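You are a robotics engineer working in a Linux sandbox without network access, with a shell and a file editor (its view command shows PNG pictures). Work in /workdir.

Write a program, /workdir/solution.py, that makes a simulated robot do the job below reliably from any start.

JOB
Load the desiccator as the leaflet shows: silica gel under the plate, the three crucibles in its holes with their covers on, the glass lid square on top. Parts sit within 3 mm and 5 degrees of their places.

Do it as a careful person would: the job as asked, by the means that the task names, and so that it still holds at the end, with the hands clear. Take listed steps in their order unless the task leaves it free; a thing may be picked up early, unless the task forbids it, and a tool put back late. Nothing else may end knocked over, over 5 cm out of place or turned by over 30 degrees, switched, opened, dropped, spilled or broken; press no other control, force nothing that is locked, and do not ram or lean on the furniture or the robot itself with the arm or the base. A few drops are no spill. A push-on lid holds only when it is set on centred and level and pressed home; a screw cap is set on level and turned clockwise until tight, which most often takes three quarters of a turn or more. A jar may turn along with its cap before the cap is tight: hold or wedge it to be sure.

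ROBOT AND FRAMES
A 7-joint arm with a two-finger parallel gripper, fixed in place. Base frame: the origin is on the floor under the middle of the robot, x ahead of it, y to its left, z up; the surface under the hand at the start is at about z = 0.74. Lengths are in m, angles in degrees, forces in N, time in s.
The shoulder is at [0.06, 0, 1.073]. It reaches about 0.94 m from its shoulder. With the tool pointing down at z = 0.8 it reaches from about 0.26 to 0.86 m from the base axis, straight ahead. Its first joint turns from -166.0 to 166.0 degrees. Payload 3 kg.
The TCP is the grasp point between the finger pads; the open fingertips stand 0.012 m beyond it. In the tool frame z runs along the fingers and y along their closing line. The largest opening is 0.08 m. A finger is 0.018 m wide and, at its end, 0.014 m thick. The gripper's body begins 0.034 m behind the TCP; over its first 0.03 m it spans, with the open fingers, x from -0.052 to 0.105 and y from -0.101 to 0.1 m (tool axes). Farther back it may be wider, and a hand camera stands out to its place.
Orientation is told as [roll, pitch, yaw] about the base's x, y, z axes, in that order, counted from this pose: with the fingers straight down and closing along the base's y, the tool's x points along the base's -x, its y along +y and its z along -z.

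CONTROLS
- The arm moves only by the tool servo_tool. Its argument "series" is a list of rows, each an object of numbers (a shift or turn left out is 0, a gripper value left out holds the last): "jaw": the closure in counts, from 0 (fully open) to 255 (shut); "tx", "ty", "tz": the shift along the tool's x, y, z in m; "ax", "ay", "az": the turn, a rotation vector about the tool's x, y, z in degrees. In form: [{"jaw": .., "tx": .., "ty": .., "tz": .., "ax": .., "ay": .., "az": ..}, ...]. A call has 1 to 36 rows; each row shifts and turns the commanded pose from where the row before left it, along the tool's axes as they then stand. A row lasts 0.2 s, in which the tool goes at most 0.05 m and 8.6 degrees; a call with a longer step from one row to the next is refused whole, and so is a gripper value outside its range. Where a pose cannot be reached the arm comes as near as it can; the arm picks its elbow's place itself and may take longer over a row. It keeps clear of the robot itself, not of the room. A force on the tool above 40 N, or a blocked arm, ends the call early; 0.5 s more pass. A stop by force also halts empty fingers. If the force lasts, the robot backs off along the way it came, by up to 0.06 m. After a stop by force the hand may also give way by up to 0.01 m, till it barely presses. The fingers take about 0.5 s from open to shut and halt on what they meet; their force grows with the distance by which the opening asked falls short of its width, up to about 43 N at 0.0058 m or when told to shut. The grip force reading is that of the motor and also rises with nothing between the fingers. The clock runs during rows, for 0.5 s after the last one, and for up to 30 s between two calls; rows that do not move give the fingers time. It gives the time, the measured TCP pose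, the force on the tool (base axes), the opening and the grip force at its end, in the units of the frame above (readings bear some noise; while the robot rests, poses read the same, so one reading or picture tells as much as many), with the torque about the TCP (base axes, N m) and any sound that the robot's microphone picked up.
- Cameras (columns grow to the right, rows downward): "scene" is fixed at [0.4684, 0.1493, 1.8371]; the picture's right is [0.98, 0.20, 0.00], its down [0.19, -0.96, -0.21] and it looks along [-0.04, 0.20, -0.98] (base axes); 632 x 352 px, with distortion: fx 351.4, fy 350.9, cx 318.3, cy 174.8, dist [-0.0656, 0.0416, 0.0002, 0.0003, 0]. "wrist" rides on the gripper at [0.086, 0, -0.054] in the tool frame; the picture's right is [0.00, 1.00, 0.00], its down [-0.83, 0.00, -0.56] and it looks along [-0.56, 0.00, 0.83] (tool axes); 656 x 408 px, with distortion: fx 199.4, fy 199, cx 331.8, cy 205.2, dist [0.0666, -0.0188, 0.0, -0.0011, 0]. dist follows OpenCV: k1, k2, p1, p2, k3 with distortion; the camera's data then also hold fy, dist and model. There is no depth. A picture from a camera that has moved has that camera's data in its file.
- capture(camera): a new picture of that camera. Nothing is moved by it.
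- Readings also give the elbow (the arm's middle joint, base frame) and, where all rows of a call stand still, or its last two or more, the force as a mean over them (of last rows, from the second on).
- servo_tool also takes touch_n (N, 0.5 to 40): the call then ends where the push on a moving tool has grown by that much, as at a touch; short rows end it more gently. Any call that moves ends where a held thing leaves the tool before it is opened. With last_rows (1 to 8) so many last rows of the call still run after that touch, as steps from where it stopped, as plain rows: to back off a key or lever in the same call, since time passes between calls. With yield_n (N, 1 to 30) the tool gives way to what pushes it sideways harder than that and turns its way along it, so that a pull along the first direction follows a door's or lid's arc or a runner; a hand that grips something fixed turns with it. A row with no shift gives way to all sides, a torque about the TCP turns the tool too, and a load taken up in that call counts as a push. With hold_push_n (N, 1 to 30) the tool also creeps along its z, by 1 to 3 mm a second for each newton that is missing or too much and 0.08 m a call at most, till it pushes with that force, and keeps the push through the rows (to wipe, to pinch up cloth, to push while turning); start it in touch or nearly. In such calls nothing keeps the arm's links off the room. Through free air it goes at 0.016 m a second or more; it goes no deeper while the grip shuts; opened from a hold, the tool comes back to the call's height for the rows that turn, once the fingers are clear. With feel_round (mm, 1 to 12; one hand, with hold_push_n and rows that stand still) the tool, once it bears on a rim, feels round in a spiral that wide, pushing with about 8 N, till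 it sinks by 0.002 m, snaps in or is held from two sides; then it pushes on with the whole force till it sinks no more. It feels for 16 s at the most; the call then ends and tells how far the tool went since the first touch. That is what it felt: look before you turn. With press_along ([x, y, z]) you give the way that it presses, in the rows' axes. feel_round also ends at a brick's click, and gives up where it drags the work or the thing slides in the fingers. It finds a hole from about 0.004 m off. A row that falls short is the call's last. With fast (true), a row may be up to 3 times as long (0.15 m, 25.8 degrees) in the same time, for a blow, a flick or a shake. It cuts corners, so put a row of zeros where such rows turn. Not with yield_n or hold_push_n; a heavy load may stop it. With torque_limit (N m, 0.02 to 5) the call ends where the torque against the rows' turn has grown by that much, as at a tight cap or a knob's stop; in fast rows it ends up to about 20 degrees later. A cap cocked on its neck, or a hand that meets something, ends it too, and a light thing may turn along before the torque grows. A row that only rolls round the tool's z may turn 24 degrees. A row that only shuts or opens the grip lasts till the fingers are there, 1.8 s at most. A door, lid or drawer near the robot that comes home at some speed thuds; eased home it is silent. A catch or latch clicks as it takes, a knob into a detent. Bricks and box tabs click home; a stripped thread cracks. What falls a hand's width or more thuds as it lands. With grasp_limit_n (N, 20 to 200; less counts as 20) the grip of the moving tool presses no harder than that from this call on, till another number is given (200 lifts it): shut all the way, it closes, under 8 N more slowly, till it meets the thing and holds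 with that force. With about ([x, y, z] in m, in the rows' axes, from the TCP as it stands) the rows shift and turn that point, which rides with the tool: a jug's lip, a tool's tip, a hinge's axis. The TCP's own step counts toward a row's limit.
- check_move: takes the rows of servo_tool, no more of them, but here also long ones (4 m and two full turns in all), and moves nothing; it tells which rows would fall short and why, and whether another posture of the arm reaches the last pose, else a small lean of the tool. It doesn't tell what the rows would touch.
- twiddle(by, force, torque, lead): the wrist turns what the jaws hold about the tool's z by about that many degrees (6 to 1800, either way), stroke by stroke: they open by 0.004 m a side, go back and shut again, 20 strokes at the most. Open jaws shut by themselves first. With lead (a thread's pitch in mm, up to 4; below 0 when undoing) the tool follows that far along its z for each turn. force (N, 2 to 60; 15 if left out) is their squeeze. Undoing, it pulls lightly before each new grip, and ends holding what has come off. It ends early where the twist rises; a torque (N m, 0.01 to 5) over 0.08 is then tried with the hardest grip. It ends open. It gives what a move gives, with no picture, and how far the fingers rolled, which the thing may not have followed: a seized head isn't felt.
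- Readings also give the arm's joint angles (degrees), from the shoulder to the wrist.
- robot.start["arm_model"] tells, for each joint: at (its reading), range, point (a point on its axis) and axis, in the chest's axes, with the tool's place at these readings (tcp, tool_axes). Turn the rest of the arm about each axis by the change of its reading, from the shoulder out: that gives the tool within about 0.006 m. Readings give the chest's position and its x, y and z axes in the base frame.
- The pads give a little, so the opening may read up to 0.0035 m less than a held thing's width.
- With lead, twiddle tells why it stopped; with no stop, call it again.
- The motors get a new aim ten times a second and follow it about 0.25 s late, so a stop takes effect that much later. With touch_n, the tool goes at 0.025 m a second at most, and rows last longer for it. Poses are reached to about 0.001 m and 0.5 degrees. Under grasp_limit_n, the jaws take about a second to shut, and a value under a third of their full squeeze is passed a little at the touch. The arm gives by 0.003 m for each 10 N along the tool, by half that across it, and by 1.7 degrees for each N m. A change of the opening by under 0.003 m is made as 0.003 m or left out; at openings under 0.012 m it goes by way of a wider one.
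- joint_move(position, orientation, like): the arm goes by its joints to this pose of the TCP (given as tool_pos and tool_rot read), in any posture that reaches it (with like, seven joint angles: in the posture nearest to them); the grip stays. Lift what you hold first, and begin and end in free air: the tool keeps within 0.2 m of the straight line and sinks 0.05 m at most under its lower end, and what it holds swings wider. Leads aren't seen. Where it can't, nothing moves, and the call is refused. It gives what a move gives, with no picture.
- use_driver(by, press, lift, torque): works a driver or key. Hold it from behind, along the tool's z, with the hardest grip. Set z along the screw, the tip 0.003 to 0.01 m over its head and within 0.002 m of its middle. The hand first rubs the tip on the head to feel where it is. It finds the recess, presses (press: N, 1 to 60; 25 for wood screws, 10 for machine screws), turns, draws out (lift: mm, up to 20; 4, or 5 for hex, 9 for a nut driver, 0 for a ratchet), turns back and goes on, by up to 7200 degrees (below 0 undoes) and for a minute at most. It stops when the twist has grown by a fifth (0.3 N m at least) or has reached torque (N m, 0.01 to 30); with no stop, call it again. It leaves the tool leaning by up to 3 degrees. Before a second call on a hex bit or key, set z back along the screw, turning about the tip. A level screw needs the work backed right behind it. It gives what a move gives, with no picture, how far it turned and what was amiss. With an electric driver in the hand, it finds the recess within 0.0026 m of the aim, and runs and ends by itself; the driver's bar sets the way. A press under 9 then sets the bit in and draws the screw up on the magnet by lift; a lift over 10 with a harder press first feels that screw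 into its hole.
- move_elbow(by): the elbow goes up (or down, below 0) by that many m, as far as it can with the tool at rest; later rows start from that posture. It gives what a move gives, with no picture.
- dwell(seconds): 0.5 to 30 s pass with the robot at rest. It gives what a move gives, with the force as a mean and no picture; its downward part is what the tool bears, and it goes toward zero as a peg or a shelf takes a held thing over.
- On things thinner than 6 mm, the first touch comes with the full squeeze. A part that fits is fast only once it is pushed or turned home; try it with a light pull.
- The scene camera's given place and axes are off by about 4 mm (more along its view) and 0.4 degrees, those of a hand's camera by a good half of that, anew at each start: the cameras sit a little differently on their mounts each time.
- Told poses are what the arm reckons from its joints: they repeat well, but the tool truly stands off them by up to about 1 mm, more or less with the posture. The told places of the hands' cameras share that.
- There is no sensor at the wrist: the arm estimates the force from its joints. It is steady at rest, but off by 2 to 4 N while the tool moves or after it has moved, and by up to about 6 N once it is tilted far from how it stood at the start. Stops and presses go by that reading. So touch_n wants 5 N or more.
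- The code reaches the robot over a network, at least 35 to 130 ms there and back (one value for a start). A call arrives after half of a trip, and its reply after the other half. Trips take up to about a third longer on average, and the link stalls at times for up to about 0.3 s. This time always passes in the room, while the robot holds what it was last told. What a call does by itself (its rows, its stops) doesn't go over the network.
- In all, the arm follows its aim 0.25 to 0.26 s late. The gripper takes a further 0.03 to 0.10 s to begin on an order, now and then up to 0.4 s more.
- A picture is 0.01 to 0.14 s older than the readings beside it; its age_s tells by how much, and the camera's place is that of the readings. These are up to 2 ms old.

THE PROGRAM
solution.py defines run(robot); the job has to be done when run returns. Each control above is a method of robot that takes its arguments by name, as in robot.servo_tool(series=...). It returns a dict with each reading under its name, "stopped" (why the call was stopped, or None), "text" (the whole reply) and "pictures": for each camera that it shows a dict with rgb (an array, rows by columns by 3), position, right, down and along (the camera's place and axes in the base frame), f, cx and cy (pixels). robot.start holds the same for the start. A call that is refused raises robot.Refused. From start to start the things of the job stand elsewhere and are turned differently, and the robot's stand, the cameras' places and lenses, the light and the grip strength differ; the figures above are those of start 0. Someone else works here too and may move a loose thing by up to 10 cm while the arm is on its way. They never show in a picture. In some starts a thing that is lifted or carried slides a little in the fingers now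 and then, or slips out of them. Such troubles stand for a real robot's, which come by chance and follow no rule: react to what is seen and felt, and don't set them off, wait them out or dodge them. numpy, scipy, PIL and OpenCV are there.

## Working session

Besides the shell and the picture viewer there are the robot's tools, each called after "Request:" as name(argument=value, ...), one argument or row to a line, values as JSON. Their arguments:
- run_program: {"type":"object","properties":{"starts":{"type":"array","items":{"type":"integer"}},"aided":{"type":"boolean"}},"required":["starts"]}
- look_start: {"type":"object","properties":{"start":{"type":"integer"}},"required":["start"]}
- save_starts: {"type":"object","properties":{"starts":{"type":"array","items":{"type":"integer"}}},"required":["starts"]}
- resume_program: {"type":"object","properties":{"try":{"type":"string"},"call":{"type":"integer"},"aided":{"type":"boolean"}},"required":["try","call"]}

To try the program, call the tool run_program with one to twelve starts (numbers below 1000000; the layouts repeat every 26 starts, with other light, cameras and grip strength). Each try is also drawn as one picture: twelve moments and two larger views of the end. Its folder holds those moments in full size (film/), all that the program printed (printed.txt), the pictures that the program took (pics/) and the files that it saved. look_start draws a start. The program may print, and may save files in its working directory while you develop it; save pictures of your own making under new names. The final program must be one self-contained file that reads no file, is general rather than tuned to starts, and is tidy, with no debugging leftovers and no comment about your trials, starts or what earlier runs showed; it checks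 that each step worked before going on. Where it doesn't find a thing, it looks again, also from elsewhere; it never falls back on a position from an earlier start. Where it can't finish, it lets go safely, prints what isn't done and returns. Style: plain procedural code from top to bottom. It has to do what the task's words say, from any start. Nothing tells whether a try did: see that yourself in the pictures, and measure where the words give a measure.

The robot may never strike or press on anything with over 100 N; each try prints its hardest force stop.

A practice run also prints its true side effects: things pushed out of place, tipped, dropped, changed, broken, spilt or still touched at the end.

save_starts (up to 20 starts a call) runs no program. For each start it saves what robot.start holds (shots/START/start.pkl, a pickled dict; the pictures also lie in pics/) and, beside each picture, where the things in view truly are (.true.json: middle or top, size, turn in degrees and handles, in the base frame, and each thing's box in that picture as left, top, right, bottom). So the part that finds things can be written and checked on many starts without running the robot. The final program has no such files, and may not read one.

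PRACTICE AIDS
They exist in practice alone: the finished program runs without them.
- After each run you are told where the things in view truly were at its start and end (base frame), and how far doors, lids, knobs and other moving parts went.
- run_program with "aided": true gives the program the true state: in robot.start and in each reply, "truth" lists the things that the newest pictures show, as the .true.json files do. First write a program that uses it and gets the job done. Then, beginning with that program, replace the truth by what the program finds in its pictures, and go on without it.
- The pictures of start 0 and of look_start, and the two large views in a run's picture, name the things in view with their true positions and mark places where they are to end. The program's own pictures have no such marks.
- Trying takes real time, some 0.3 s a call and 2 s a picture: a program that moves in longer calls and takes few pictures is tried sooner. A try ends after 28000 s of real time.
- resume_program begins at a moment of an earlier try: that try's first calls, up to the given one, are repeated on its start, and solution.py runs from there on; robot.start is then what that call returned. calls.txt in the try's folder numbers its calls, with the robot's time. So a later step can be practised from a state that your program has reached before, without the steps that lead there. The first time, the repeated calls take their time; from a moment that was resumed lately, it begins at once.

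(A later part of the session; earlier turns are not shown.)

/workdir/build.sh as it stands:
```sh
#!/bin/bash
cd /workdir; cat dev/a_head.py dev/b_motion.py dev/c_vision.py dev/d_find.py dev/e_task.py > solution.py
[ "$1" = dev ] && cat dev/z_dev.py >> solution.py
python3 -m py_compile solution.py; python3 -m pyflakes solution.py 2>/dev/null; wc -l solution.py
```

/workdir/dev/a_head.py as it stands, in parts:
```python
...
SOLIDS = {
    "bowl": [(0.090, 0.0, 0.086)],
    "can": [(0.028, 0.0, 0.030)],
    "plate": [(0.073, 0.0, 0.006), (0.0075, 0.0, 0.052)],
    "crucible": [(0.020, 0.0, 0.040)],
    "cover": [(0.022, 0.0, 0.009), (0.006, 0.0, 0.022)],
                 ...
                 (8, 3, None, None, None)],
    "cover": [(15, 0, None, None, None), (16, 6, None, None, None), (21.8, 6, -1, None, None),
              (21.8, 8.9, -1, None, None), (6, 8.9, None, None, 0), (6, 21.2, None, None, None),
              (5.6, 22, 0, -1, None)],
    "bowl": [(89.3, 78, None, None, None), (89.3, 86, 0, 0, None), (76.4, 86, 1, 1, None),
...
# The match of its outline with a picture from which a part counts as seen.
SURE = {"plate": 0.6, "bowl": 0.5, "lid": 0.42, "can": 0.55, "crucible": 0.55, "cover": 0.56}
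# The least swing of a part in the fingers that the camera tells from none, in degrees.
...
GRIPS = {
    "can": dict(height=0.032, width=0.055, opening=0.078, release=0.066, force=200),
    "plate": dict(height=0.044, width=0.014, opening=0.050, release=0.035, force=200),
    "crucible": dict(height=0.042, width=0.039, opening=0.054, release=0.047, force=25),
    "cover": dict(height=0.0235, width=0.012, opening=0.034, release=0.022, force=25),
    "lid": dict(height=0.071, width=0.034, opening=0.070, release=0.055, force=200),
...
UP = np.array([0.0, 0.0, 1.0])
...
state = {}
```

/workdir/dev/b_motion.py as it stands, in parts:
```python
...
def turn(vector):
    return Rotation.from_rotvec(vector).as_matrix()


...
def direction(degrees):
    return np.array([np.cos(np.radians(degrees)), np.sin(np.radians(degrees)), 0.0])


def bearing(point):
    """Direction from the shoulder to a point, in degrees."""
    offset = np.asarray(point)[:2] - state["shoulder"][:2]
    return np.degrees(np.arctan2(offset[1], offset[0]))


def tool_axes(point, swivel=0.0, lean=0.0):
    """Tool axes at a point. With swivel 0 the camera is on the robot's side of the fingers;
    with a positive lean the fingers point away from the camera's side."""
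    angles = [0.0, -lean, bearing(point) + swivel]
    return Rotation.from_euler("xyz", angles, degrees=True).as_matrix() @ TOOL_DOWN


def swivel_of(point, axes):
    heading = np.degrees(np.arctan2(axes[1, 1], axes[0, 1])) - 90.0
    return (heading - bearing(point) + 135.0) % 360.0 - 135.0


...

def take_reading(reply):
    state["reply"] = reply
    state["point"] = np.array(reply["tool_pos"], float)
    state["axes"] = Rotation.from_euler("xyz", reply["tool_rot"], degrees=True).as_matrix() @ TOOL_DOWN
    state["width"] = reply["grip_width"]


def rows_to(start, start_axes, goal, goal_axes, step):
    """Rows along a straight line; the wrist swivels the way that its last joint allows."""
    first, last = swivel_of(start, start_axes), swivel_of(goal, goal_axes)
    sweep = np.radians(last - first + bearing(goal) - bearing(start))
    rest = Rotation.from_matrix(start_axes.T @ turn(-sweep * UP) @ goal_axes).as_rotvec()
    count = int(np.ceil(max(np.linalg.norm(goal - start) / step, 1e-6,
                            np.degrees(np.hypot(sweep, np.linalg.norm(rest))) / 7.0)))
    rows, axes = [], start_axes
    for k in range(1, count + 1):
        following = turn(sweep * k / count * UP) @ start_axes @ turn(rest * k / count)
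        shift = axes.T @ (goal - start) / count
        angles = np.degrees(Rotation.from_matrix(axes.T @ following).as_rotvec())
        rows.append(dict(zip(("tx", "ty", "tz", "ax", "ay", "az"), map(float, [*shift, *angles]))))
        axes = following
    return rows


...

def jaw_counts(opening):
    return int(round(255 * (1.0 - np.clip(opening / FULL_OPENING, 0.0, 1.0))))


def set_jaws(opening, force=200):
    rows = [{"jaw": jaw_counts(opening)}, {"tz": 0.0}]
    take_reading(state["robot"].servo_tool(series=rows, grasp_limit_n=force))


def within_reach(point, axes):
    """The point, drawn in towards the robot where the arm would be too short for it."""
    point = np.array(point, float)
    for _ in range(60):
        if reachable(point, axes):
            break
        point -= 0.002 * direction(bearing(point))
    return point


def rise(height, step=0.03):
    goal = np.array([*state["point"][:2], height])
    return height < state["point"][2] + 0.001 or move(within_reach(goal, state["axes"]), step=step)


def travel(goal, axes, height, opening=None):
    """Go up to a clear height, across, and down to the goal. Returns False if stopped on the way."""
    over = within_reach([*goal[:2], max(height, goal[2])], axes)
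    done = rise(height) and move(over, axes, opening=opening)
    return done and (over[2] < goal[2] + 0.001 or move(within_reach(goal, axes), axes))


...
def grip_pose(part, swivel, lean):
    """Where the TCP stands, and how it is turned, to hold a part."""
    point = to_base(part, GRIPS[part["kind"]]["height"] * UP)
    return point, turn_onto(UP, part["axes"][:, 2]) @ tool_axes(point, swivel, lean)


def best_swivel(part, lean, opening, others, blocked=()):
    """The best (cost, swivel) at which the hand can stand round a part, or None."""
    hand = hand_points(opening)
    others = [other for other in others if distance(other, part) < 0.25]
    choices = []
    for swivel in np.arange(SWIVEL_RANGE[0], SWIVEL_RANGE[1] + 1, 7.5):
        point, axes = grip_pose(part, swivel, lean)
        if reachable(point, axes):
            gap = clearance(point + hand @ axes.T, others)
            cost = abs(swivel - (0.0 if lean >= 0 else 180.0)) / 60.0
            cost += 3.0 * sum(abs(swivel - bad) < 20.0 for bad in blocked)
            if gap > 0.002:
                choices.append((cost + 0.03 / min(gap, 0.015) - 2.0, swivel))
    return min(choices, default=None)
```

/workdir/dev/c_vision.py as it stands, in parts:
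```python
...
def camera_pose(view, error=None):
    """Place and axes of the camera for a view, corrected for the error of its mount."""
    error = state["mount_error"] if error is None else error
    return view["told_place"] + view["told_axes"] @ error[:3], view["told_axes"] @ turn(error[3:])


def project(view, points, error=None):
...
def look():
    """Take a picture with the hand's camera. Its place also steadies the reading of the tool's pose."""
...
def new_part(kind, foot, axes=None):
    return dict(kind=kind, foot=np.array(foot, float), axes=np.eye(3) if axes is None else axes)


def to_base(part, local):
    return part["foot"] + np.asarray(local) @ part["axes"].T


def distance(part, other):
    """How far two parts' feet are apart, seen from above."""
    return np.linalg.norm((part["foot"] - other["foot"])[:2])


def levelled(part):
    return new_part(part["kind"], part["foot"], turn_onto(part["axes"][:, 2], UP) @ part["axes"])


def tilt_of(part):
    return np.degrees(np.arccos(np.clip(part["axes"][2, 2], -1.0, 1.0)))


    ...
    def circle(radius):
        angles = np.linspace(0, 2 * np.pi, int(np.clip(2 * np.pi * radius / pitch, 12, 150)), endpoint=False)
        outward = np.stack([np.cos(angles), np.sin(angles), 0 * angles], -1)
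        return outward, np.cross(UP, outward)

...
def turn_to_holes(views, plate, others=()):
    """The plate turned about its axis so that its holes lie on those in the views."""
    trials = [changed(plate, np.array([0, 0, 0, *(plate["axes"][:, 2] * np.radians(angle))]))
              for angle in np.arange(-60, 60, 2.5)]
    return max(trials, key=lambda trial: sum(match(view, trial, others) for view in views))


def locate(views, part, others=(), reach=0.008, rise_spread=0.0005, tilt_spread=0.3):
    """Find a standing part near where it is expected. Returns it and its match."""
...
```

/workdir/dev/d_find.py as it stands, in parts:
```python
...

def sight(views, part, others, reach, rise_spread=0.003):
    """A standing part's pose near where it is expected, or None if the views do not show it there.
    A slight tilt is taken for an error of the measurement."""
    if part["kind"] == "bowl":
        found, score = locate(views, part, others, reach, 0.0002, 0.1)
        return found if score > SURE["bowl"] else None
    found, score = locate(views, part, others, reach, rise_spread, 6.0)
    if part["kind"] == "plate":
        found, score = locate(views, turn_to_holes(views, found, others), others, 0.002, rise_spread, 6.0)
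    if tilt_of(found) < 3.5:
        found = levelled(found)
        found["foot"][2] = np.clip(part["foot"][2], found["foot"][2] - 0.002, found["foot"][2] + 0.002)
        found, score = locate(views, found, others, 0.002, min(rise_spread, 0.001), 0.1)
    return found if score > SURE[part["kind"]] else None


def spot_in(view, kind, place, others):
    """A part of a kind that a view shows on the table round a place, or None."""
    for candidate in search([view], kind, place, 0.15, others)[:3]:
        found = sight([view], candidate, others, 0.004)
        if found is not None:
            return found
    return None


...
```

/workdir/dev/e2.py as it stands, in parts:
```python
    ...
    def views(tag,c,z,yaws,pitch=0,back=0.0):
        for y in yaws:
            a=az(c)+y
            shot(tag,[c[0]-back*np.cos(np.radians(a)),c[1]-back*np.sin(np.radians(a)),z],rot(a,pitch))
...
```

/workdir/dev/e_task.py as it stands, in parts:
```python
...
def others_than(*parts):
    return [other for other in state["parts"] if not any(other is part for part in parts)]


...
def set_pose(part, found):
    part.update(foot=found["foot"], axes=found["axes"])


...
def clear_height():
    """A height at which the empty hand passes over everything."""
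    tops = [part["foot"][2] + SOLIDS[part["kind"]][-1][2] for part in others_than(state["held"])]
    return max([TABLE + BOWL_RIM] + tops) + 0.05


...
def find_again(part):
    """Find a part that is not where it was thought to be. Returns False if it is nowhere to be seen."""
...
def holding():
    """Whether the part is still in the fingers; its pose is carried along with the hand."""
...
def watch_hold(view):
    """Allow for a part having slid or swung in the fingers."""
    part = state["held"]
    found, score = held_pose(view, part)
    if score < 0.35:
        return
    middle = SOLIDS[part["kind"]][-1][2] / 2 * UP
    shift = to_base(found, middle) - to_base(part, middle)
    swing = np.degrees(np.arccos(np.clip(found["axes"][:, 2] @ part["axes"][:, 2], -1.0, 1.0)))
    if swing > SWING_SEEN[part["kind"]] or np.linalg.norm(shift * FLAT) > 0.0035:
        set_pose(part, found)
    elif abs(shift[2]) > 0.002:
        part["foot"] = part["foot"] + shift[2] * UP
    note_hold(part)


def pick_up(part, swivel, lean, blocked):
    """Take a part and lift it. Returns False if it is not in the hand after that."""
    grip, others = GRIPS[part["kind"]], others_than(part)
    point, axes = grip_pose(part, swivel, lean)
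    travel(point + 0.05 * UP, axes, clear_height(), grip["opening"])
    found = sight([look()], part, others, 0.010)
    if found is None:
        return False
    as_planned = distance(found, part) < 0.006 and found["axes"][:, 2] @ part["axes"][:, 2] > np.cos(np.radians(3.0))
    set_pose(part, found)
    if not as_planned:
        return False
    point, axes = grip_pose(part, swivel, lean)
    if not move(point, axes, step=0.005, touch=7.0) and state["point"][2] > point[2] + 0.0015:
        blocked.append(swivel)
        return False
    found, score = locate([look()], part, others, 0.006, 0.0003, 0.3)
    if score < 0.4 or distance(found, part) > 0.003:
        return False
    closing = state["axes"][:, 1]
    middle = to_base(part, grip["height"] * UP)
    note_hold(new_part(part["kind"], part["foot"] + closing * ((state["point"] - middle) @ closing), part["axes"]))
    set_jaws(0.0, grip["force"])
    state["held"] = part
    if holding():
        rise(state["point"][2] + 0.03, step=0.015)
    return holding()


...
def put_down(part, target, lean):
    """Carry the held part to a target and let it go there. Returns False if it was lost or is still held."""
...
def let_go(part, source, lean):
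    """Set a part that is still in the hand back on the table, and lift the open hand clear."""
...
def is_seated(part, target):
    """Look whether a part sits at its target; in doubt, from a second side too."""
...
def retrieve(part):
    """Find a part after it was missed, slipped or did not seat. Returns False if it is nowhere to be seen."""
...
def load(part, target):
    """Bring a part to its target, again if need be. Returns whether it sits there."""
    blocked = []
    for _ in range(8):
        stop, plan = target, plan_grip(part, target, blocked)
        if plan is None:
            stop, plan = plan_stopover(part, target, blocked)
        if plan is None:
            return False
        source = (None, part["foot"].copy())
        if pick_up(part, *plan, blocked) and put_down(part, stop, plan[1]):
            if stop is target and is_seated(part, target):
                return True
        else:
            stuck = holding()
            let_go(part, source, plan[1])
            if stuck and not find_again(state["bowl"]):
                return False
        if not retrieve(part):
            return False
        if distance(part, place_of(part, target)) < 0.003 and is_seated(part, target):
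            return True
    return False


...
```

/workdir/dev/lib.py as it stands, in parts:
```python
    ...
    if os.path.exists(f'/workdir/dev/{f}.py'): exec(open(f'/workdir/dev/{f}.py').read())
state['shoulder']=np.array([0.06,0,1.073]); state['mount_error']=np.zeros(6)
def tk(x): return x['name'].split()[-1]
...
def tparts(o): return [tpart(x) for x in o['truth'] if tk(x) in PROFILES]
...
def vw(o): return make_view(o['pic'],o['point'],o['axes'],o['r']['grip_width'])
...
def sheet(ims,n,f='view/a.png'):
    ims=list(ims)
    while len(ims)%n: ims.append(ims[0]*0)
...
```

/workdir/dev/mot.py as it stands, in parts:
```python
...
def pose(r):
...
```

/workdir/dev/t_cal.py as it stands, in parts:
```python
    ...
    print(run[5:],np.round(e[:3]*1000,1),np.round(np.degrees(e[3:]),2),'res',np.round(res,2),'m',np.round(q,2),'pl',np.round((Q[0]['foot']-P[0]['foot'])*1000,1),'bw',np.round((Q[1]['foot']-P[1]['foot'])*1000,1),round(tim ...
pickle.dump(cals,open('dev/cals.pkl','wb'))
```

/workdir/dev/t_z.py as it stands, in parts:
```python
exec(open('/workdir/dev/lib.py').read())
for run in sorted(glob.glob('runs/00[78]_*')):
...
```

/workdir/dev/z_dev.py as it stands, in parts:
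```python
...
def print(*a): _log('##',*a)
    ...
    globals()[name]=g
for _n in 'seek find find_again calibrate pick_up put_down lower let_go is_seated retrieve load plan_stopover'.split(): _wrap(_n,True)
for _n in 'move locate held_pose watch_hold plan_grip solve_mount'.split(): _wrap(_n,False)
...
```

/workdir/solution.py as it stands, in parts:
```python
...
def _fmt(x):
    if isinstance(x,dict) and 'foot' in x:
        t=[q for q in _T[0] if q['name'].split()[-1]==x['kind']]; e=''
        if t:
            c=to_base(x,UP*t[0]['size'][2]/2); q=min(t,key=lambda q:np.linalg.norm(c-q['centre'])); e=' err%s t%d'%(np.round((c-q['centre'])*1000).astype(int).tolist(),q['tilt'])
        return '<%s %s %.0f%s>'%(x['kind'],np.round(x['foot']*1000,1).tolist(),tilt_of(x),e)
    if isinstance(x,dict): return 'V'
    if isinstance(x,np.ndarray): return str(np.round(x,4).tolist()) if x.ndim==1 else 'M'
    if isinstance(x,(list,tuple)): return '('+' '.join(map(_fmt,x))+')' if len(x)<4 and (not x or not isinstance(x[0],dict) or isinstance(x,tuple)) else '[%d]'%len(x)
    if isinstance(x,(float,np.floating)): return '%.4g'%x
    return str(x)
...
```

```bash
cd /workdir; cat >> dev/lib.py <<'E'
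_load0=load
def load(run):
    D=pickle.load(open(run+'/views.pkl','rb'))
    if 'cal' not in D[-1]: return _load0(run)
    M=[]
    for o in D:
        p=o['pic']; p['rgb']=cv2.imdecode(p['rgb'],1); take_reading(o['r']); A=np.array([p['right'],p['down'],p['along']]).T
        M.append((A.T@(state['point']-p['position']),A.T@state['axes'])); o['A']=A
    m0=np.median([m[0] for m in M],0); m1=np.median([m[1] for m in M],0)
    for o in D: o['point']=o['pic']['position']+o['A']@m0; o['axes']=Rotation.from_matrix(o['A']@m1).as_matrix()
    return D
E
cat > dev/t_tilt.py <<'E'
exec(open('/workdir/dev/lib.py').read())
import collections
cals=pickle.load(open('dev/cals.pkl','rb')); E=collections.defaultdict(list)
rng=np.random.default_rng(0)
for run in cals:
    D=load(run); state['mount_error']=cals[run]
    for o in D:
        w=o['tag'].split()
        if len(w)<2 or w[1] not in('hover','after'): continue
        k=w[0].rstrip('012').replace('stage','can'); T=tparts(o); c=[p for p in T if p['kind']==k]
        if not c: continue
        t=min(c,key=lambda p:np.linalg.norm(p['foot'][:2]-o['point'][:2]))
        if t['tilt']>12 or np.linalg.norm(t['foot'][:2]-o['point'][:2])>0.02: continue
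        v=vw(o); g=new_part(k,t['foot']+[*rng.uniform(-.004,.004,2),rng.uniform(-.002,.002)*(w[1]=='hover')],t['axes']); oth=[p for p in T if p is not t]
        rs=0.003 if w[1]=='hover' else 0.0007
        f,m=locate([v],g,oth,rise_spread=rs,tilt_spread=6); f0,m0=locate([v],g,oth,rise_spread=rs,tilt_spread=0.1)
        h=SOLIDS[k][-1][2]/2
        e=(to_base(f0,UP*h)-to_base(t,UP*h))*1000; A=tool_axes(o['point'],swivel_of(o['point'],o['axes']))
        if t['tilt']>2: print(k,w[1],t['tilt'],round(tilt_of(f),1),'%.2f %.2f'%(m,m0),end=' | ')
        else: E[k,w[1]].append([*(e@A)[:2],e[2],tilt_of(f),m-m0,m0])
print()
np.set_printoptions(precision=2,suppress=True,linewidth=200)
for k,e in sorted(E.items()): e=np.array(e); print(k,len(e),'mean',e.mean(0),'sd',e.std(0)[:3],'max tilt %.1f gain %.2f minmatch %.2f'%(e[:,3].max(),e[:,4].max(),e[:,5].min()))
D=load('runs/010_start23')
for o in D[18:26]:
    state['mount_error']=o['cal']; v=vw(o); t=[p for p in tparts(o) if p['kind']=='can']
    if t:
        f,m=locate([v],t[0],rise_spread=.003,tilt_spread=6); f0,m0=locate([v],t[0],rise_spread=.003,tilt_spread=0.1); print(o['tag'],round(tilt_of(f),1),'%.2f %.2f'%(m,m0),(f0['foot']-t[0]['foot'])*1000)
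E
python3 dev/t_tilt.py
```

```text
cover hover 7 6.0 0.85 0.73 | can after 8 7.8 0.82 0.62 | can hover 8 7.5 0.84 0.68 | plate after 11 0.4 0.14 0.14 | crucible after 8 8.2 0.93 0.48 | crucible after 5 4.4 0.96 0.81 | cover after 9 11.3 0.72 0.46 | cover after 6 7.7 0.70 0.48 | can after 8 7.5 0.78 0.61 | can hover 8 7.7 0.81 0.64 | can after 8 7.4 0.84 0.57 | can hover 8 7.6 0.86 0.70 | plate after 11 0.7 0.13 0.07 | crucible after 7 7.2 0.96 0.77 | crucible after 4 4.1 0.97 0.83 | crucible after 3 3.7 0.95 0.82 | cover hover 7 5.4 0.80 0.72 | cover after 9 7.7 0.81 0.56 | cover hover 8 6.0 0.83 0.80 | cover hover 8 6.8 0.85 0.79 | can after 8 7.6 0.82 0.56 | can hover 8 7.9 0.85 0.66 | plate after 7 7.0 0.96 0.37 | crucible after 5 4.2 0.84 0.65 | cover hover 7 6.5 0.85 0.77 | cover after 3 1.4 0.68 0.65 | cover after 5 6.3 0.69 0.52 | can after 8 7.6 0.84 0.73 | can hover 8 7.9 0.90 0.70 | crucible after 6 4.8 0.90 0.71 | crucible after 3 3.8 0.93 0.79 | cover after 6 4.9 0.71 0.65 | cover after 5 5.2 0.70 0.40 | cover after 3 4.6 0.65 0.54 | 
('can', 'after') 3 mean [0.64 0.03 0.07 0.85 0.   0.88] sd [0.49 0.74 0.14] max tilt 1.2 gain 0.00 minmatch 0.85
('can', 'hover') 8 mean [ 0.31 -0.15 -0.2   0.47 -0.    0.82] sd [0.6  0.26 0.23] max tilt 0.8 gain 0.00 minmatch 0.77
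('cover', 'after') 24 mean [ 0.62  0.08 -0.19  2.12  0.04  0.68] sd [0.74 0.53 0.07] max tilt 3.3 gain 0.09 minmatch 0.58
('cover', 'hover') 29 mean [-0.52  0.04 -1.24  1.83 -0.01  0.86] sd [1.03 0.45 0.71] max tilt 2.7 gain 0.00 minmatch 0.78
('crucible', 'after') 24 mean [ 0.5  -0.1   0.21  0.77  0.01  0.92] sd [0.6  0.64 0.17] max tilt 2.4 gain 0.04 minmatch 0.84
('crucible', 'hover') 34 mean [0.38 0.08 0.24 0.31 0.   0.92] sd [0.67 0.36 0.25] max tilt 1.0 gain 0.01 minmatch 0.80
('lid', 'after') 11 mean [0.1  0.05 0.1  0.34 0.01 0.52] sd [0.79 0.47 0.17] max tilt 0.6 gain 0.04 minmatch 0.42
('lid', 'hover') 12 mean [ 0.25 -0.18  0.21  0.09 -0.01  0.76] sd [0.57 0.62 0.11] max tilt 0.2 gain 0.00 minmatch 0.62
('plate', 'after') 8 mean [-0.75  0.04 -0.5   0.2   0.    0.94] sd [0.76 0.64 0.18] max tilt 0.3 gain 0.00 minmatch 0.90
('plate', 'hover') 11 mean [ 0.   -0.02 -0.06  0.1   0.    0.97] sd [0.76 0.33 0.16] max tilt 0.2 gain 0.00 minmatch 0.96
18 0.7 0.81 0.82 [ 3.3   0.06 -1.49]
19 5.8 0.93 0.86 [ 0.87 -0.68 -0.65]
20 5.4 0.91 0.90 [ 0.85  0.16 -0.29]
21 6.5 0.93 0.85 [ 0.73 -0.8  -0.7 ]
22 1.5 0.89 0.88 [ 0.67 -0.05  0.04]
23 2.9 0.95 0.95 [ 0.74 -0.67 -0.54]
24 2.6 0.85 0.80 [ 0.82 -0.5  -0.85]
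25 6.1 0.93 0.91 [ 0.45 -0.31  0.56]
```

```bash
cd /workdir; python3 - <<'E'
s=open('dev/a_head.py').read()
s=s.replace('''(16, 6, None, None, None), (21.8, 6, -1, None, None),
              (21.8, 8.9, -1, None, None), (6, 8.9, None, None, 0), (6, 21.2, None, None, None),
              (5.6, 22, 0, -1, None)],''','''(16, 5.9, None, None, None), (21.4, 5.9, -1, None, None),
              (21.9, 8.2, -1, None, None), (5.9, 8.8, None, None, 0), (6.1, 21.2, None, None, None),
              (5.5, 22.1, 0, -1, None)],''')
s=s.replace('"lid": 0.42','"lid": 0.38')
open('dev/a_head.py','w').write(s)

s=open('dev/b_motion.py').read()
old=s[s.index('def rows_to('):s.index('def jaw_counts')]
new='''def rows_to(goal, goal_axes, step):
    """Rows along a straight line as far as the arm's reach allows; the wrist swivels the way that
    its last joint can."""
    start, start_axes = state["point"], state["axes"]
    first, last = swivel_of(start, start_axes), swivel_of(goal, goal_axes)
    sweep = np.radians(last - first + bearing(goal) - bearing(start))
    rest = Rotation.from_matrix(start_axes.T @ turn(-sweep * UP) @ goal_axes).as_rotvec()
    angle = np.degrees(np.hypot(sweep, np.linalg.norm(rest)))
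    count = int(np.ceil(max(np.linalg.norm(goal - start) / step, angle / 7.0, 1e-6)))
    rows, point, axes = [], start, start_axes
    for share in np.arange(1, count + 1) / count:
        next_axes = turn(sweep * share * UP) @ start_axes @ turn(rest * share)
        next_point = start + share * (goal - start)
        if angle > 10.0 and share < 1.0:
            next_point = within_reach(next_point, next_axes)
        shift = axes.T @ (next_point - point)
        shift *= min(1.0, 0.049 / max(np.linalg.norm(shift), 1e-9))
        angles = np.degrees(Rotation.from_matrix(axes.T @ next_axes).as_rotvec())
        rows.append(dict(zip(("tx", "ty", "tz", "ax", "ay", "az"), map(float, [*shift, *angles]))))
        point, axes = point + axes @ shift, next_axes
    return rows


def move(goal, axes=None, step=0.03, touch=None, opening=None):
    """Move the TCP to a pose. Returns False if it was stopped on its way or does not get there."""
    goal = np.asarray(goal, float)
    axes = state["axes"] if axes is None else axes
    options = {} if touch is None else {"touch_n": touch}
    for _ in range(4):
        rows = rows_to(goal, axes, step)[:35] + [{"tz": 0.0}]
        if opening is not None:
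            rows[0]["jaw"] = jaw_counts(opening)
        take_reading(state["robot"].servo_tool(series=rows, **options))
        if state["reply"]["stopped"]:
            return False
        if np.linalg.norm(goal - state["point"]) < 0.004 and np.trace(axes.T @ state["axes"]) > 2.998:
            return True
    return False


'''
s=s.replace(old,new)
old=s[s.index('def within_reach('):s.index('def rise(')]
s=s.replace(old,'').replace('def take_reading(',old+'def take_reading(')
open('dev/b_motion.py','w').write(s)

s=open('dev/d_find.py').read()
old=s[s.index('def sight('):s.index('def spot_in(')]
new='''def sight(views, part, others, reach, rise_spread=0.003):
    """A standing part's pose near where it is expected, or None if the views do not show it there.
    A tilt counts only if it is marked and seen from the side."""
    rays = [camera_pose(view)[0] - part["foot"] for view in views]
    from_side = any(ray[2] < 0.94 * np.linalg.norm(ray) for ray in rays)
    start = levelled(part) if from_side else part
    if part["kind"] == "bowl" and state["mount_error"].any():
        rise_spread = 0.0002
    if part["kind"] == "plate":
        start = turn_to_holes(views, locate(views, start, others, reach, rise_spread, 6.0)[0], others)
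        start = levelled(start) if from_side else start
    found, score = locate(views, start, others, reach, rise_spread, 0.1)
    if from_side and part["kind"] != "bowl":
        tilted, tilted_score = locate(views, part if tilt_of(part) > 1.0 else start, others, reach, rise_spread, 6.0)
        if tilt_of(tilted) > 3.5 and tilted_score > score + 0.02:
            found, score = tilted, tilted_score
    return found if score > SURE[part["kind"]] else None


'''
s=s.replace(old,new)
open('dev/d_find.py','w').write(s)

s=open('dev/e_task.py').read()
old=s[s.index('def pick_up('):s.index('    point, axes = grip_pose(part, swivel, lean)\n    if not move(point, axes, step=0.005, touch=7.0)')]
new='''def come_over(part, swivel, lean):
    """Bring the open hand over a part and look at it. Returns its pose, or None if it is not there."""
    point, axes = grip_pose(part, swivel, lean)
    travel(point + 0.05 * UP, axes, clear_height(), GRIPS[part["kind"]]["opening"])
    return sight([look()], part, others_than(part), 0.010)


def pick_up(part, swivel, lean, blocked):
    """Go down round a part, take it and lift it. Returns False if it is not in the hand after that."""
    grip, others = GRIPS[part["kind"]], others_than(part)
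'''
s=s.replace(old,new)
old=s[s.index('        source = (None, part["foot"].copy())'):s.index('        if not retrieve(part):\n            return False\n        if distance(part, place_of')]
new='''        found = come_over(part, *plan)
        if found is not None:
            as_planned = distance(found, part) < 0.006 and angle_between(found, part) < 3.0
            set_pose(part, found)
            if not as_planned:
                continue
            source = (None, part["foot"].copy())
            if pick_up(part, *plan, blocked) and put_down(part, stop, plan[1]):
                if stop is target and is_seated(part, target):
                    return True
            else:
                still_held = holding()
                let_go(part, source, plan[1])
                if still_held and not find_again(state["bowl"]):
                    return False
'''
s=s.replace(old,new)
s=s.replace('''    swing = np.degrees(np.arccos(np.clip(found["axes"][:, 2] @ part["axes"][:, 2], -1.0, 1.0)))
    if swing > SWING''','''    if angle_between(found, part) > SWING''')
open('dev/e_task.py','w').write(s)
s=open('dev/c_vision.py').read()
s=s.replace('''def levelled(part):''','''def angle_between(part, other):
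    return np.degrees(np.arccos(np.clip(part["axes"][:, 2] @ other["axes"][:, 2], -1.0, 1.0)))


def levelled(part):''')
open('dev/c_vision.py','w').write(s)
s=open('dev/z_dev.py').read()
s=s.replace("calibrate pick_up","calibrate come_over pick_up")
open('dev/z_dev.py','w').write(s)
E
python3 dev/t_tilt.py | tail -18 | head -10; ./build.sh dev
```

```text
('can', 'after') 3 mean [0.64 0.03 0.07 0.85 0.   0.88] sd [0.49 0.74 0.14] max tilt 1.2 gain 0.00 minmatch 0.85
('can', 'hover') 8 mean [ 0.31 -0.15 -0.2   0.47 -0.    0.82] sd [0.6  0.26 0.23] max tilt 0.8 gain 0.00 minmatch 0.77
('cover', 'after') 24 mean [ 0.54  0.08 -0.18  1.06  0.01  0.74] sd [0.69 0.52 0.12] max tilt 3.6 gain 0.08 minmatch 0.63
('cover', 'hover') 29 mean [ 0.25  0.05 -0.15  0.42 -0.    0.86] sd [0.76 0.44 0.31] max tilt 1.1 gain 0.01 minmatch 0.77
('crucible', 'after') 24 mean [ 0.5  -0.1   0.21  0.77  0.01  0.92] sd [0.6  0.64 0.17] max tilt 2.4 gain 0.04 minmatch 0.84
('crucible', 'hover') 34 mean [0.38 0.08 0.24 0.31 0.   0.92] sd [0.67 0.36 0.25] max tilt 1.0 gain 0.01 minmatch 0.80
('lid', 'after') 11 mean [0.1  0.05 0.1  0.34 0.01 0.52] sd [0.79 0.47 0.17] max tilt 0.6 gain 0.04 minmatch 0.42
('lid', 'hover') 12 mean [ 0.25 -0.18  0.21  0.09 -0.01  0.76] sd [0.57 0.62 0.11] max tilt 0.2 gain 0.00 minmatch 0.62
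('plate', 'after') 8 mean [-0.75  0.04 -0.5   0.2   0.    0.94] sd [0.76 0.64 0.18] max tilt 0.3 gain 0.00 minmatch 0.90
('plate', 'hover') 11 mean [ 0.   -0.02 -0.06  0.1   0.    0.97] sd [0.76 0.33 0.16] max tilt 0.2 gain 0.00 minmatch 0.96
1204 solution.py
```

Request:
run_program(
  starts=[19,23],
  aided=true,
)

```text
start 19: the program ran to its end; ended at 307 s after 161 calls; force stops 0; side effects: none; picture: runs/011_start19/film.png
truly, at the start (base frame, m): desiccator bowl middle [0.539, 0.466, 0.783], turned -56.0 degrees; silica gel can middle [0.775, 0.036, 0.755], turned 0.0 degrees; porcelain plate middle [0.219, 0.577, 0.77], turned -27.0 degrees; crucible middle [0.655, 0.345, 0.764], turned -45.0 degrees; crucible cover middle [0.573, 0.194, 0.751], turned 137.0 degrees; crucible middle [0.706, 0.294, 0.764], turned -45.0 degrees; crucible cover middle [0.646, 0.235, 0.755], turned -45.0 degrees; crucible middle [0.757, 0.243, 0.764], turned -45.0 degrees; crucible cover middle [0.699, 0.182, 0.755], turned -45.0 degrees; desiccator lid middle [0.362, 0.708, 0.783], turned -47.0 degrees; crucible tray middle [0.7, 0.24, 0.745], turned -45.0 degrees
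truly, at the end (base frame, m): desiccator bowl middle [0.539, 0.466, 0.783], turned -56.0 degrees; silica gel can middle [0.539, 0.466, 0.761], turned 41.0 degrees; porcelain plate middle [0.539, 0.466, 0.812], turned -58.0 degrees; crucible middle [0.655, 0.345, 0.764], turned -45.0 degrees; crucible cover middle [0.573, 0.194, 0.751], turned 137.0 degrees; crucible middle [0.706, 0.294, 0.764], turned -45.0 degrees; crucible cover middle [0.646, 0.235, 0.755], turned -45.0 degrees; crucible middle [0.758, 0.231, 0.759], turned -6.0 degrees; crucible cover middle [0.699, 0.182, 0.755], turned -45.0 degrees; desiccator lid middle [0.361, 0.708, 0.783], turned -47.0 degrees; desiccator tray middle [0.297, 0.648, 0.745], turned -47.0 degrees
cpu 38 pics 64 picks 3 ['Not done: a crucible is not in its hole, nor are the steps after that.']

start 23: the program ran to its end; ended at 151 s after 84 calls; force stops 0; side effects: none; picture: runs/011_start23/film.png
truly, at the start (base frame, m): desiccator bowl middle [0.528, 0.324, 0.783], turned -50.0 degrees; silica gel can middle [0.938, -0.006, 0.755], turned 117.0 degrees; porcelain plate middle [0.299, 0.409, 0.77], turned -20.0 degrees; crucible middle [0.725, 0.204, 0.764], turned -45.0 degrees; crucible cover middle [0.605, 0.085, 0.751], turned -164.0 degrees; crucible middle [0.776, 0.153, 0.764], turned -45.0 degrees; crucible cover middle [0.717, 0.093, 0.755], turned -45.0 degrees; crucible middle [0.827, 0.102, 0.764], turned -45.0 degrees; crucible cover middle [0.769, 0.041, 0.755], turned -45.0 degrees; desiccator lid middle [0.424, 0.558, 0.783], turned -40.0 degrees; desiccator tray middle [0.367, 0.491, 0.745], turned -40.0 degrees
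truly, at the end (base frame, m): desiccator bowl middle [0.528, 0.324, 0.783], turned -50.0 degrees; silica gel can middle [0.522, 0.323, 0.761], turned -157.0 degrees; porcelain plate middle [0.299, 0.409, 0.77], turned -20.0 degrees; crucible middle [0.725, 0.204, 0.764], turned -45.0 degrees; crucible cover middle [0.605, 0.085, 0.751], turned -164.0 degrees; crucible middle [0.776, 0.153, 0.764], turned -45.0 degrees; crucible cover middle [0.717, 0.093, 0.755], turned -45.0 degrees; crucible middle [0.827, 0.102, 0.764], turned -45.0 degrees; crucible cover middle [0.769, 0.041, 0.755], turned -45.0 degrees; desiccator lid middle [0.424, 0.558, 0.783], turned -40.0 degrees; desiccator tray middle [0.367, 0.491, 0.745], turned -40.0 degrees
cpu 25 pics 31 picks 2 ['Not done: the silica gel is not in its place, nor are the steps after that.']
```

```bash
cd /workdir; cat > lg.sh <<'E'
#!/bin/bash
# lg.sh run pattern n
f=/workdir/runs/$1/log.txt; awk -v p="$2" '$0~p{on=1} on' $f | sed -E 's/^ *(> [a-z_]+) .*\) ?(.*)$/\1 \2/; s/^ +//; s/, /,/g' | head -${3:-60} | cut -c1-130
E
chmod +x lg.sh; ./lg.sh 011_start19 "load <crucible" 45; echo; ./lg.sh 011_start23 "load <can" 90
```

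```text
> load 
plan_grip (-7.5 0)
> come_over <crucible [755.8,243.2,742.8] 0 err[-1,0,-1] t0> -7.5 0
pic 31 call 87
locate (<crucible [755.5,243.2,743.0] 0 err[-1,0,-1] t0> 0.8804)
locate (<crucible [755.6,243.4,743.0] 0 err[-1,0,-1] t0> 0.8837)
< come_over <crucible [755.5,243.2,743.0] 0 err[-1,0,-1] t0> t=148
> pick_up 
pic 32 call 89
locate (<crucible [755.0,242.8,742.9] 0 err[-2,0,-1] t0> 0.8239)
< pick_up True t=154
> put_down 0
move [0.7556,0.2433,0.8967] at [0.7547,0.243,0.8972] stopped in row 4: the held thing left the tool; the commande [0.0,0.6,0.9] 0.
pic 33 call 93
< put_down False t=156
> let_go 0
< let_go None t=159
> retrieve <crucible [754.6,242.9,855.4] 0 err[-3,12,116] t77>
> find_again <crucible [754.6,242.9,855.4] 0 err[-3,12,116] t77>
> find crucible [9] [0.7546,0.2429,0.8554]
> seek crucible [0.7546,0.2429,0.8554] [9] 0
pic 34 call 97
locate (<crucible [617.3,168.8,743.8] 0 err[-89,-125,0] t0> 0.1655)
< seek None t=160
> seek crucible [0.7546,0.2429,0.8554] [9] 70
pic 35 call 99
locate (<crucible [753.8,233.3,741.9] 0 err[-4,2,3] t77> 0.2379)
< seek None t=163
> seek crucible [0.7546,0.2429,0.8554] [9] -70
pic 36 call 101
locate (<crucible [753.2,238.2,749.4] 0 err[-5,7,10] t77> 0.474)
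locate (<crucible [754.0,237.8,749.4] 2 err[-5,7,10] t77> 0.4681)
< seek None t=168
> seek crucible [0.755,0.2425,0.743] [9] 0
pic 37 call 103
< seek None t=173
> seek crucible [0.8375,0.435,0.743] [9] 0
pic 38 call 105
locate (<crucible [666.1,379.9,742.0] 0 err[11,35,-2] t0> 0.2522)
< seek None t=175
> seek crucible [0.06,0.415,0.743] [9] 0
pic 39 call 107
locate (<crucible [52.4,444.5,746.9] 0 err[-603,100,3] t0> 0.223)
locate (<crucible [55.1,441.7,747.9] 5 err[-601,98,4] t0> 0.2381)
locate (<crucible [-76.5,556.1,743.1] 0 err[-732,211,-1] t0> 0.194)

> load 
plan_grip None
> plan_stopover 
plan_grip (180 -35)
plan_grip (82.5 5)
< plan_stopover ((None [0.5564,0.1817,0.74]) (180 -35)) t=80
> come_over <can [938.7,-5.9,740.3] 0 err[1,0,0] t0> 180 -35
pic 19 call 49
locate (<can [938.8,-6.6,739.9] 0 err[1,-1,0] t0> 0.9344)
< come_over <can [938.8,-6.6,739.9] 0 err[1,-1,0] t0> t=87
> pick_up 
pic 20 call 51
locate (<can [938.7,-6.3,739.8] 0 err[1,0,0] t0> 0.7831)
< pick_up True t=93
> put_down -35
pic 21 call 56
held_pose (<can [560.2,181.3,852.1] 6 err[2,0,-2] t0> 0.8726)
watch_hold <can [560.2,181.3,852.1] 6 err[2,0,-2] t0> [-0.0212,0.0009,0.0257] 0.0549 20.9
> lower -52.5 -35
pic 22 call 58
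held_pose (<can [555.3,182.1,786.6] 1 err[1,0,-1] t4> 0.9011)
watch_hold <can [556.7,181.0,786.2] 0 err[3,-1,-2] t4> [-0.0212,0.0009,0.0257] 0.0546 20.6
move [0.5567,0.181,0.7703] at [0.5582,0.1813,0.7725] stopped in row 18: the force on the tool changed by as much  [1.3,1.6,-0.8] 0
< lower True t=109
< put_down True t=110
> retrieve <can [557.9,182.0,739.2] 0 err[4,0,-49] t4>
> find_again <can [557.9,182.0,739.2] 0 err[4,0,-49] t4>
> find can [9] [0.5579,0.182,0.7392]
> seek can [0.5579,0.182,0.7392] [9] 0
pic 23 call 63
locate (<can [555.5,182.2,743.3] 0 err[0,0,3] t0> 0.7374)
locate (<can [554.0,182.9,744.3] 3 err[-1,0,4] t0> 0.7553)
< seek <can [555.5,182.2,743.3] 0 err[0,0,3] t0> t=115
< find <can [555.5,182.2,743.3] 0 err[0,0,3] t0> t=115
< find_again True t=115
< retrieve True t=115
plan_grip (82.5 10)
> come_over <can [555.5,182.2,743.3] 0 err[0,0,3] t0> 82.5 10
pic 24 call 66
locate (<can [557.7,182.2,740.1] 0 err[2,0,0] t0> 0.8923)
locate (<can [557.8,182.1,740.2] 0 err[2,0,0] t0> 0.892)
< come_over <can [557.7,182.2,740.1] 0 err[2,0,0] t0> t=120
> pick_up 
pic 25 call 68
locate (<can [557.4,182.3,739.9] 0 err[1,0,0] t0> 0.7972)
< pick_up True t=126
> put_down 10
pic 26 call 73
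held_pose (<can [527.9,325.4,850.9] 2 err[0,1,1] t2> 0.7339)
watch_hold <can [528.7,325.3,850.9] 0 err[1,0,1] t2> [0.0065,-0.0,0.0358] 0.0542 20.4
locate (<bowl [528.9,324.9,740.5] 0 err[1,1,0] t0> 0.8902)
> lower 0 10
pic 27 call 75
locate (<bowl [528.8,324.8,740.2] 0 err[1,1,0] t0> 0.6767)
held_pose (<can [527.8,325.0,786.8] 2 err[1,0,0] t1> 0.8736)
watch_hold <can [528.3,324.7,787.2] 0 err[1,0,0] t1> [0.0065,-0.0,0.0358] 0.0542 20.7
< lower True t=136
< put_down True t=138
> is_seated 
pic 28 call 79
locate (<bowl [528.8,324.8,740.2] 0 err[1,1,0] t0> 0.8696)
locate (<can [522.8,323.1,746.3] 0 err[1,0,0] t0> 0.8704)
locate (<can [522.8,323.1,746.3] 0 err[1,0,0] t0> 0.8704)
pic 29 call 81
locate (<bowl [529.2,324.6,740.2] 0 err[1,1,0] t0> 0.9211)
locate (<can [523.0,323.1,745.7] 0 err[1,0,0] t0> 0.8815)
locate (<can [523.1,323.1,745.8] 0 err[1,0,0] t0> 0.8817)
< is_seated False t=143
> retrieve <can [523.0,323.1,745.7] 0 err[1,0,0] t0>
pic 30 call 83
locate (<bowl [528.9,324.8,740.4] 0 err[1,1,0] t0> 0.9045)
locate (<can [522.9,323.1,746.4] 0 err[1,0,0] t0> 0.8874)
locate (<can [523.0,323.1,746.4] 0 err[1,0,0] t0> 0.8871)
< retrieve True t=147
plan_grip None
> plan_stopover 
plan_grip None
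plan_grip None
plan_grip None
plan_grip None
plan_grip None
plan_grip None
plan_grip None
plan_grip None
plan_grip None
plan_grip None
plan_grip None
plan_grip None
< plan_stopover (None None) t=147
< load False t=147
```

```bash
cd /workdir; cat > dev/x_drop.py <<'E'
def run(robot):
    state.update(robot=robot, shoulder=np.array([0.06, 0.0, 1.073]), mount_error=np.zeros(6), mounts=[], parts=[], held=None)
    take_reading(robot.start)
    def can():
        x=[x for x in robot.capture(camera='wrist')['truth'] if x['name'].endswith('can')][0]; return np.array(x['centre']),x['tilt']
    home=np.array([0.775,0.036,0.755]); move(home+UP*0.12,tool_axes(home))
    out=[]
    for lean,h,drop,tx,ty,op in [(0,.032,.0165,0,0,.066),(0,.032,.0165,0,.5,.066),(0,.032,.0165,0,1,.066),(0,.032,.0165,0,-1,.066),(0,.032,.0165,0,2,.066),(0,.032,.0165,0,-3,.066),(0,.032,.0165,1,0,.066),(0,.032,.0165,-2,0,.066),
        (0,.036,.0115,0,1,.066),(0,.036,.0115,0,-2,.066),(0,.036,.0115,0,3,.066),(0,.032,.0165,0,2,.058),(0,.032,.0165,0,-2,.08),(5,.032,.0185,0,0,.066),(10,.032,.021,0,0,.066),(-10,.032,.021,0,0,.066),(-5,.032,.0185,0,0,.066),(0,.032,.03,0,0,.066),(0,.032,.03,0,1,.066)]:
        c,_=can(); p=c+UP*(h-0.015); A=tool_axes(p,0,lean)
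        move(p+UP*.03,A,opening=0.078); move(p,A,0.01); set_jaws(0); rise(p[2]+0.04,0.015)
        R=turn(A[:,1]*np.radians(ty)+A[:,0]*np.radians(tx)); q=home+UP*drop+R@(p-c)
        move(q,R@A,0.01); c1,t1=can(); set_jaws(op); rise(q[2]+0.03); c2,t2=can()
        out.append('%s t%d d%s'%((lean,h,drop,tx,ty,op),t1,np.round((c2-c1)*1000).astype(int).tolist()))
    print('\n'.join(out))
E
cat dev/a_head.py dev/b_motion.py dev/x_drop.py > solution.py
```

```text
(no output)
```

Request:
run_program(
  starts=[19],
  aided=true,
)

```text
start 19: the program ran to its end; ended at 189 s after 191 calls; force stops 0; side effects: none; picture: runs/012_start19/film.png
truly, at the start (base frame, m): desiccator bowl middle [0.539, 0.466, 0.783], turned -56.0 degrees; silica gel can middle [0.775, 0.036, 0.755], turned 0.0 degrees; porcelain plate middle [0.219, 0.577, 0.77], turned -27.0 degrees; crucible middle [0.655, 0.345, 0.764], turned -45.0 degrees; crucible cover middle [0.573, 0.194, 0.751], turned 137.0 degrees; crucible middle [0.706, 0.294, 0.764], turned -45.0 degrees; crucible cover middle [0.646, 0.235, 0.755], turned -45.0 degrees; crucible middle [0.757, 0.243, 0.764], turned -45.0 degrees; crucible cover middle [0.699, 0.182, 0.755], turned -45.0 degrees; desiccator lid middle [0.362, 0.708, 0.783], turned -47.0 degrees; crucible tray middle [0.7, 0.24, 0.745], turned -45.0 degrees
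truly, at the end (base frame, m): desiccator bowl middle [0.539, 0.466, 0.783], turned -56.0 degrees; silica gel can middle [0.771, 0.034, 0.755], turned -4.0 degrees; porcelain plate middle [0.219, 0.577, 0.77], turned -27.0 degrees; crucible middle [0.655, 0.345, 0.764], turned -45.0 degrees; crucible cover middle [0.573, 0.194, 0.751], turned 137.0 degrees; crucible middle [0.706, 0.294, 0.764], turned -45.0 degrees; crucible cover middle [0.646, 0.235, 0.755], turned -45.0 degrees; crucible middle [0.757, 0.243, 0.764], turned -45.0 degrees; crucible cover middle [0.699, 0.182, 0.755], turned -45.0 degrees; desiccator lid middle [0.362, 0.708, 0.783], turned -47.0 degrees; crucible tray middle [0.7, 0.24, 0.745], turned -45.0 degrees
(0, 0.032, 0.0165, 0, 0, 0.066) t0 d[0, -5, -16]
(0, 0.032, 0.0165, 0, 0.5, 0.066) t0 d[0, 0, -17]
(0, 0.032, 0.0165, 0, 1, 0.066) t0 d[-22, 0, -16]
(0, 0.032, 0.0165, 0, -1, 0.066) t1 d[0, 0, -17]
(0, 0.032, 0.0165, 0, 2, 0.066) t2 d[0, -1, -17]
(0, 0.032, 0.0165, 0, -3, 0.066) t0 d[0, 0, 0]
(0, 0.032, 0.0165, 1, 0, 0.066) t1 d[0, 2, -17]
(0, 0.032, 0.0165, -2, 0, 0.066) t2 d[0, 1, -17]
(0, 0.036, 0.0115, 0, 1, 0.066) t1 d[0, 0, -12]
(0, 0.036, 0.0115, 0, -2, 0.066) t2 d[0, 0, -12]
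(0, 0.036, 0.0115, 0, 3, 0.066) t3 d[2, 0, -12]
(0, 0.032, 0.0165, 0, 2, 0.058) t2 d[-11, 1, -17]
(0, 0.032, 0.0165, 0, -2, 0.08) t2 d[12, -1, -17]
(5, 0.032, 0.0185, 0, 0, 0.066) t0 d[0, 0, 0]
(10, 0.032, 0.021, 0, 0, 0.066) t1 d[0, 0, -21]
(-10, 0.032, 0.021, 0, 0, 0.066) t0 d[0, 0, -20]
(-5, 0.032, 0.0185, 0, 0, 0.066) t0 d[0, 0, -18]
(0, 0.032, 0.03, 0, 0, 0.066) t1 d[1, -13, -31]
(0, 0.032, 0.03, 0, 1, 0.066) t1 d[-4, -2, -31]
```

```bash
cd /workdir; python3 - <<'E'
s=open('dev/x_drop.py').read()
a=s.index('    for lean,h,drop'); b=s.index('        c,_=can(); p=')
s=s[:a]+"    rng=np.random.default_rng(1)\n    for lean,h,drop,tx,ty,op in [(0,h,d,0,round(rng.uniform(-1.2,1.2),1),.066) for h,d in ((.038,.009),(.036,.011),(.034,.0135)) for _ in range(12)]:\n"+s[b:]
s=s.replace("home=np.array([0.775,0.036,0.755])","home=[np.array(x['centre']) for x in robot.start['truth'] if x['name'].endswith('can')][0]")
s=s.replace("out.append('%s t%d d%s'%((lean,h,drop,tx,ty,op),t1,np.round((c2-c1)*1000).astype(int).tolist()))","out.append('%d/%d'%(round(1000*np.linalg.norm((c2-c1)[:2])),round(1000*(c1-c2)[2])))").replace("'\\n'.join","' '.join")
open('dev/x_drop.py','w').write(s)
E
cat dev/a_head.py dev/b_motion.py dev/x_drop.py > solution.py
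```

```text
(no output)
```

Request:
run_program(
  starts=[14,18],
  aided=true,
)

```text
start 14: the program ran to its end; ended at 358 s after 361 calls; force stops 0; side effects: none; picture: runs/013_start14/film.png
truly, at the start (base frame, m): desiccator bowl middle [0.431, 0.479, 0.783], turned -42.0 degrees; silica gel can middle [0.764, 0.106, 0.755], turned 138.0 degrees; porcelain plate middle [0.177, 0.566, 0.77], turned -27.0 degrees; crucible middle [0.584, 0.345, 0.764], turned -45.0 degrees; crucible cover middle [0.366, 0.329, 0.751], turned -125.0 degrees; crucible middle [0.635, 0.294, 0.764], turned -45.0 degrees; crucible cover middle [0.576, 0.235, 0.755], turned -45.0 degrees; crucible middle [0.686, 0.243, 0.764], turned -45.0 degrees; crucible cover middle [0.628, 0.182, 0.755], turned -45.0 degrees; desiccator lid middle [0.319, 0.698, 0.783], turned -47.0 degrees; crucible tray middle [0.629, 0.24, 0.745], turned -45.0 degrees
truly, at the end (base frame, m): desiccator bowl middle [0.431, 0.479, 0.783], turned -42.0 degrees; silica gel can middle [0.756, 0.106, 0.755], turned 131.0 degrees; porcelain plate middle [0.177, 0.566, 0.77], turned -27.0 degrees; crucible middle [0.584, 0.345, 0.764], turned -45.0 degrees; crucible cover middle [0.366, 0.329, 0.751], turned -125.0 degrees; crucible middle [0.635, 0.294, 0.764], turned -45.0 degrees; crucible cover middle [0.576, 0.235, 0.755], turned -45.0 degrees; crucible middle [0.686, 0.243, 0.764], turned -45.0 degrees; crucible cover middle [0.628, 0.182, 0.755], turned -45.0 degrees; desiccator lid middle [0.319, 0.698, 0.783], turned -47.0 degrees; crucible tray middle [0.629, 0.24, 0.745], turned -45.0 degrees
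11/10 12/9 1/9 2/10 1/9 0/9 1/10 0/9 0/9 10/9 0/9 0/8 0/11 1/11 0/12 0/11 1/10 0/11 0/11 1/11 0/10 1/12 0/11 0/11 5/13 1/13 0/14 0/13 0/13 0/13 0/12 3/13 0/12 0/10 0/14 8/13

start 18: the program ran to its end; ended at 358 s after 361 calls; force stops 0; side effects: none; picture: runs/013_start18/film.png
truly, at the start (base frame, m): desiccator bowl middle [0.45, 0.417, 0.783], turned -32.0 degrees; silica gel can middle [0.748, -0.006, 0.755], turned -159.0 degrees; porcelain plate middle [0.19, 0.518, 0.77], turned -28.0 degrees; crucible middle [0.619, 0.31, 0.764], turned -45.0 degrees; crucible cover middle [0.502, 0.19, 0.751], turned 10.0 degrees; crucible middle [0.67, 0.259, 0.764], turned -45.0 degrees; crucible cover middle [0.611, 0.199, 0.755], turned -45.0 degrees; crucible middle [0.721, 0.208, 0.764], turned -45.0 degrees; crucible cover middle [0.663, 0.147, 0.755], turned -45.0 degrees; desiccator lid middle [0.334, 0.648, 0.783], turned -48.0 degrees; crucible tray middle [0.665, 0.205, 0.745], turned -45.0 degrees; desiccator tray middle [0.269, 0.589, 0.745], turned -48.0 degrees
truly, at the end (base frame, m): desiccator bowl middle [0.45, 0.417, 0.783], turned -32.0 degrees; silica gel can middle [0.74, -0.008, 0.755], turned -173.0 degrees; porcelain plate middle [0.19, 0.518, 0.77], turned -28.0 degrees; crucible middle [0.619, 0.31, 0.764], turned -45.0 degrees; crucible cover middle [0.502, 0.19, 0.751], turned 10.0 degrees; crucible middle [0.67, 0.259, 0.764], turned -45.0 degrees; crucible cover middle [0.611, 0.199, 0.755], turned -45.0 degrees; crucible middle [0.721, 0.208, 0.764], turned -45.0 degrees; crucible cover middle [0.663, 0.147, 0.755], turned -45.0 degrees; desiccator lid middle [0.334, 0.648, 0.783], turned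 -48.0 degrees; crucible tray middle [0.665, 0.205, 0.745], turned -45.0 degrees
0/9 2/9 12/9 3/8 0/10 0/9 0/10 0/9 5/9 2/10 0/9 0/9 0/12 0/0 2/11 1/11 1/11 8/12 1/8 2/11 1/11 1/10 4/10 0/11 0/13 0/14 1/14 0/14 2/13 2/13 14/13 2/13 1/13 21/14 0/14 9/14
```

```bash
cd /workdir; cat > dev/t_z.py <<'E'
exec(open('/workdir/dev/lib.py').read())
D=load('runs/011_start23'); ims=[]
for i in (27,28,29):
    o=D[i]; state['mount_error']=o['cal']; v=vw(o); b=[p for p in o['parts'] if p['kind']=='bowl'][0]
    g=o['pic']['rgb'][...,::-1].astype(np.float32); lo,hi=np.percentile(g,[25,99]); im=cv2.resize(np.clip((g-lo)/(hi-lo)*255,0,255).astype(np.uint8),None,fx=2.4,fy=2.4,interpolation=cv2.INTER_CUBIC)
    for r,z,c in ((.064,.046,(0,0,255)),(.064,.006,(255,0,0)),(.0744,.046,(0,255,0))):
        for q in project(v,b['foot']+np.array([r*direction(a)+UP*z for a in range(0,360,10)])): cv2.circle(im,tuple(((q+.5)*2.4).astype(int).tolist()),2,c,-1)
    ims.append(im[:800,400:1200])
sheet(ims[1:],2)
E
python3 dev/t_z.py
```

```text
(no output)
```

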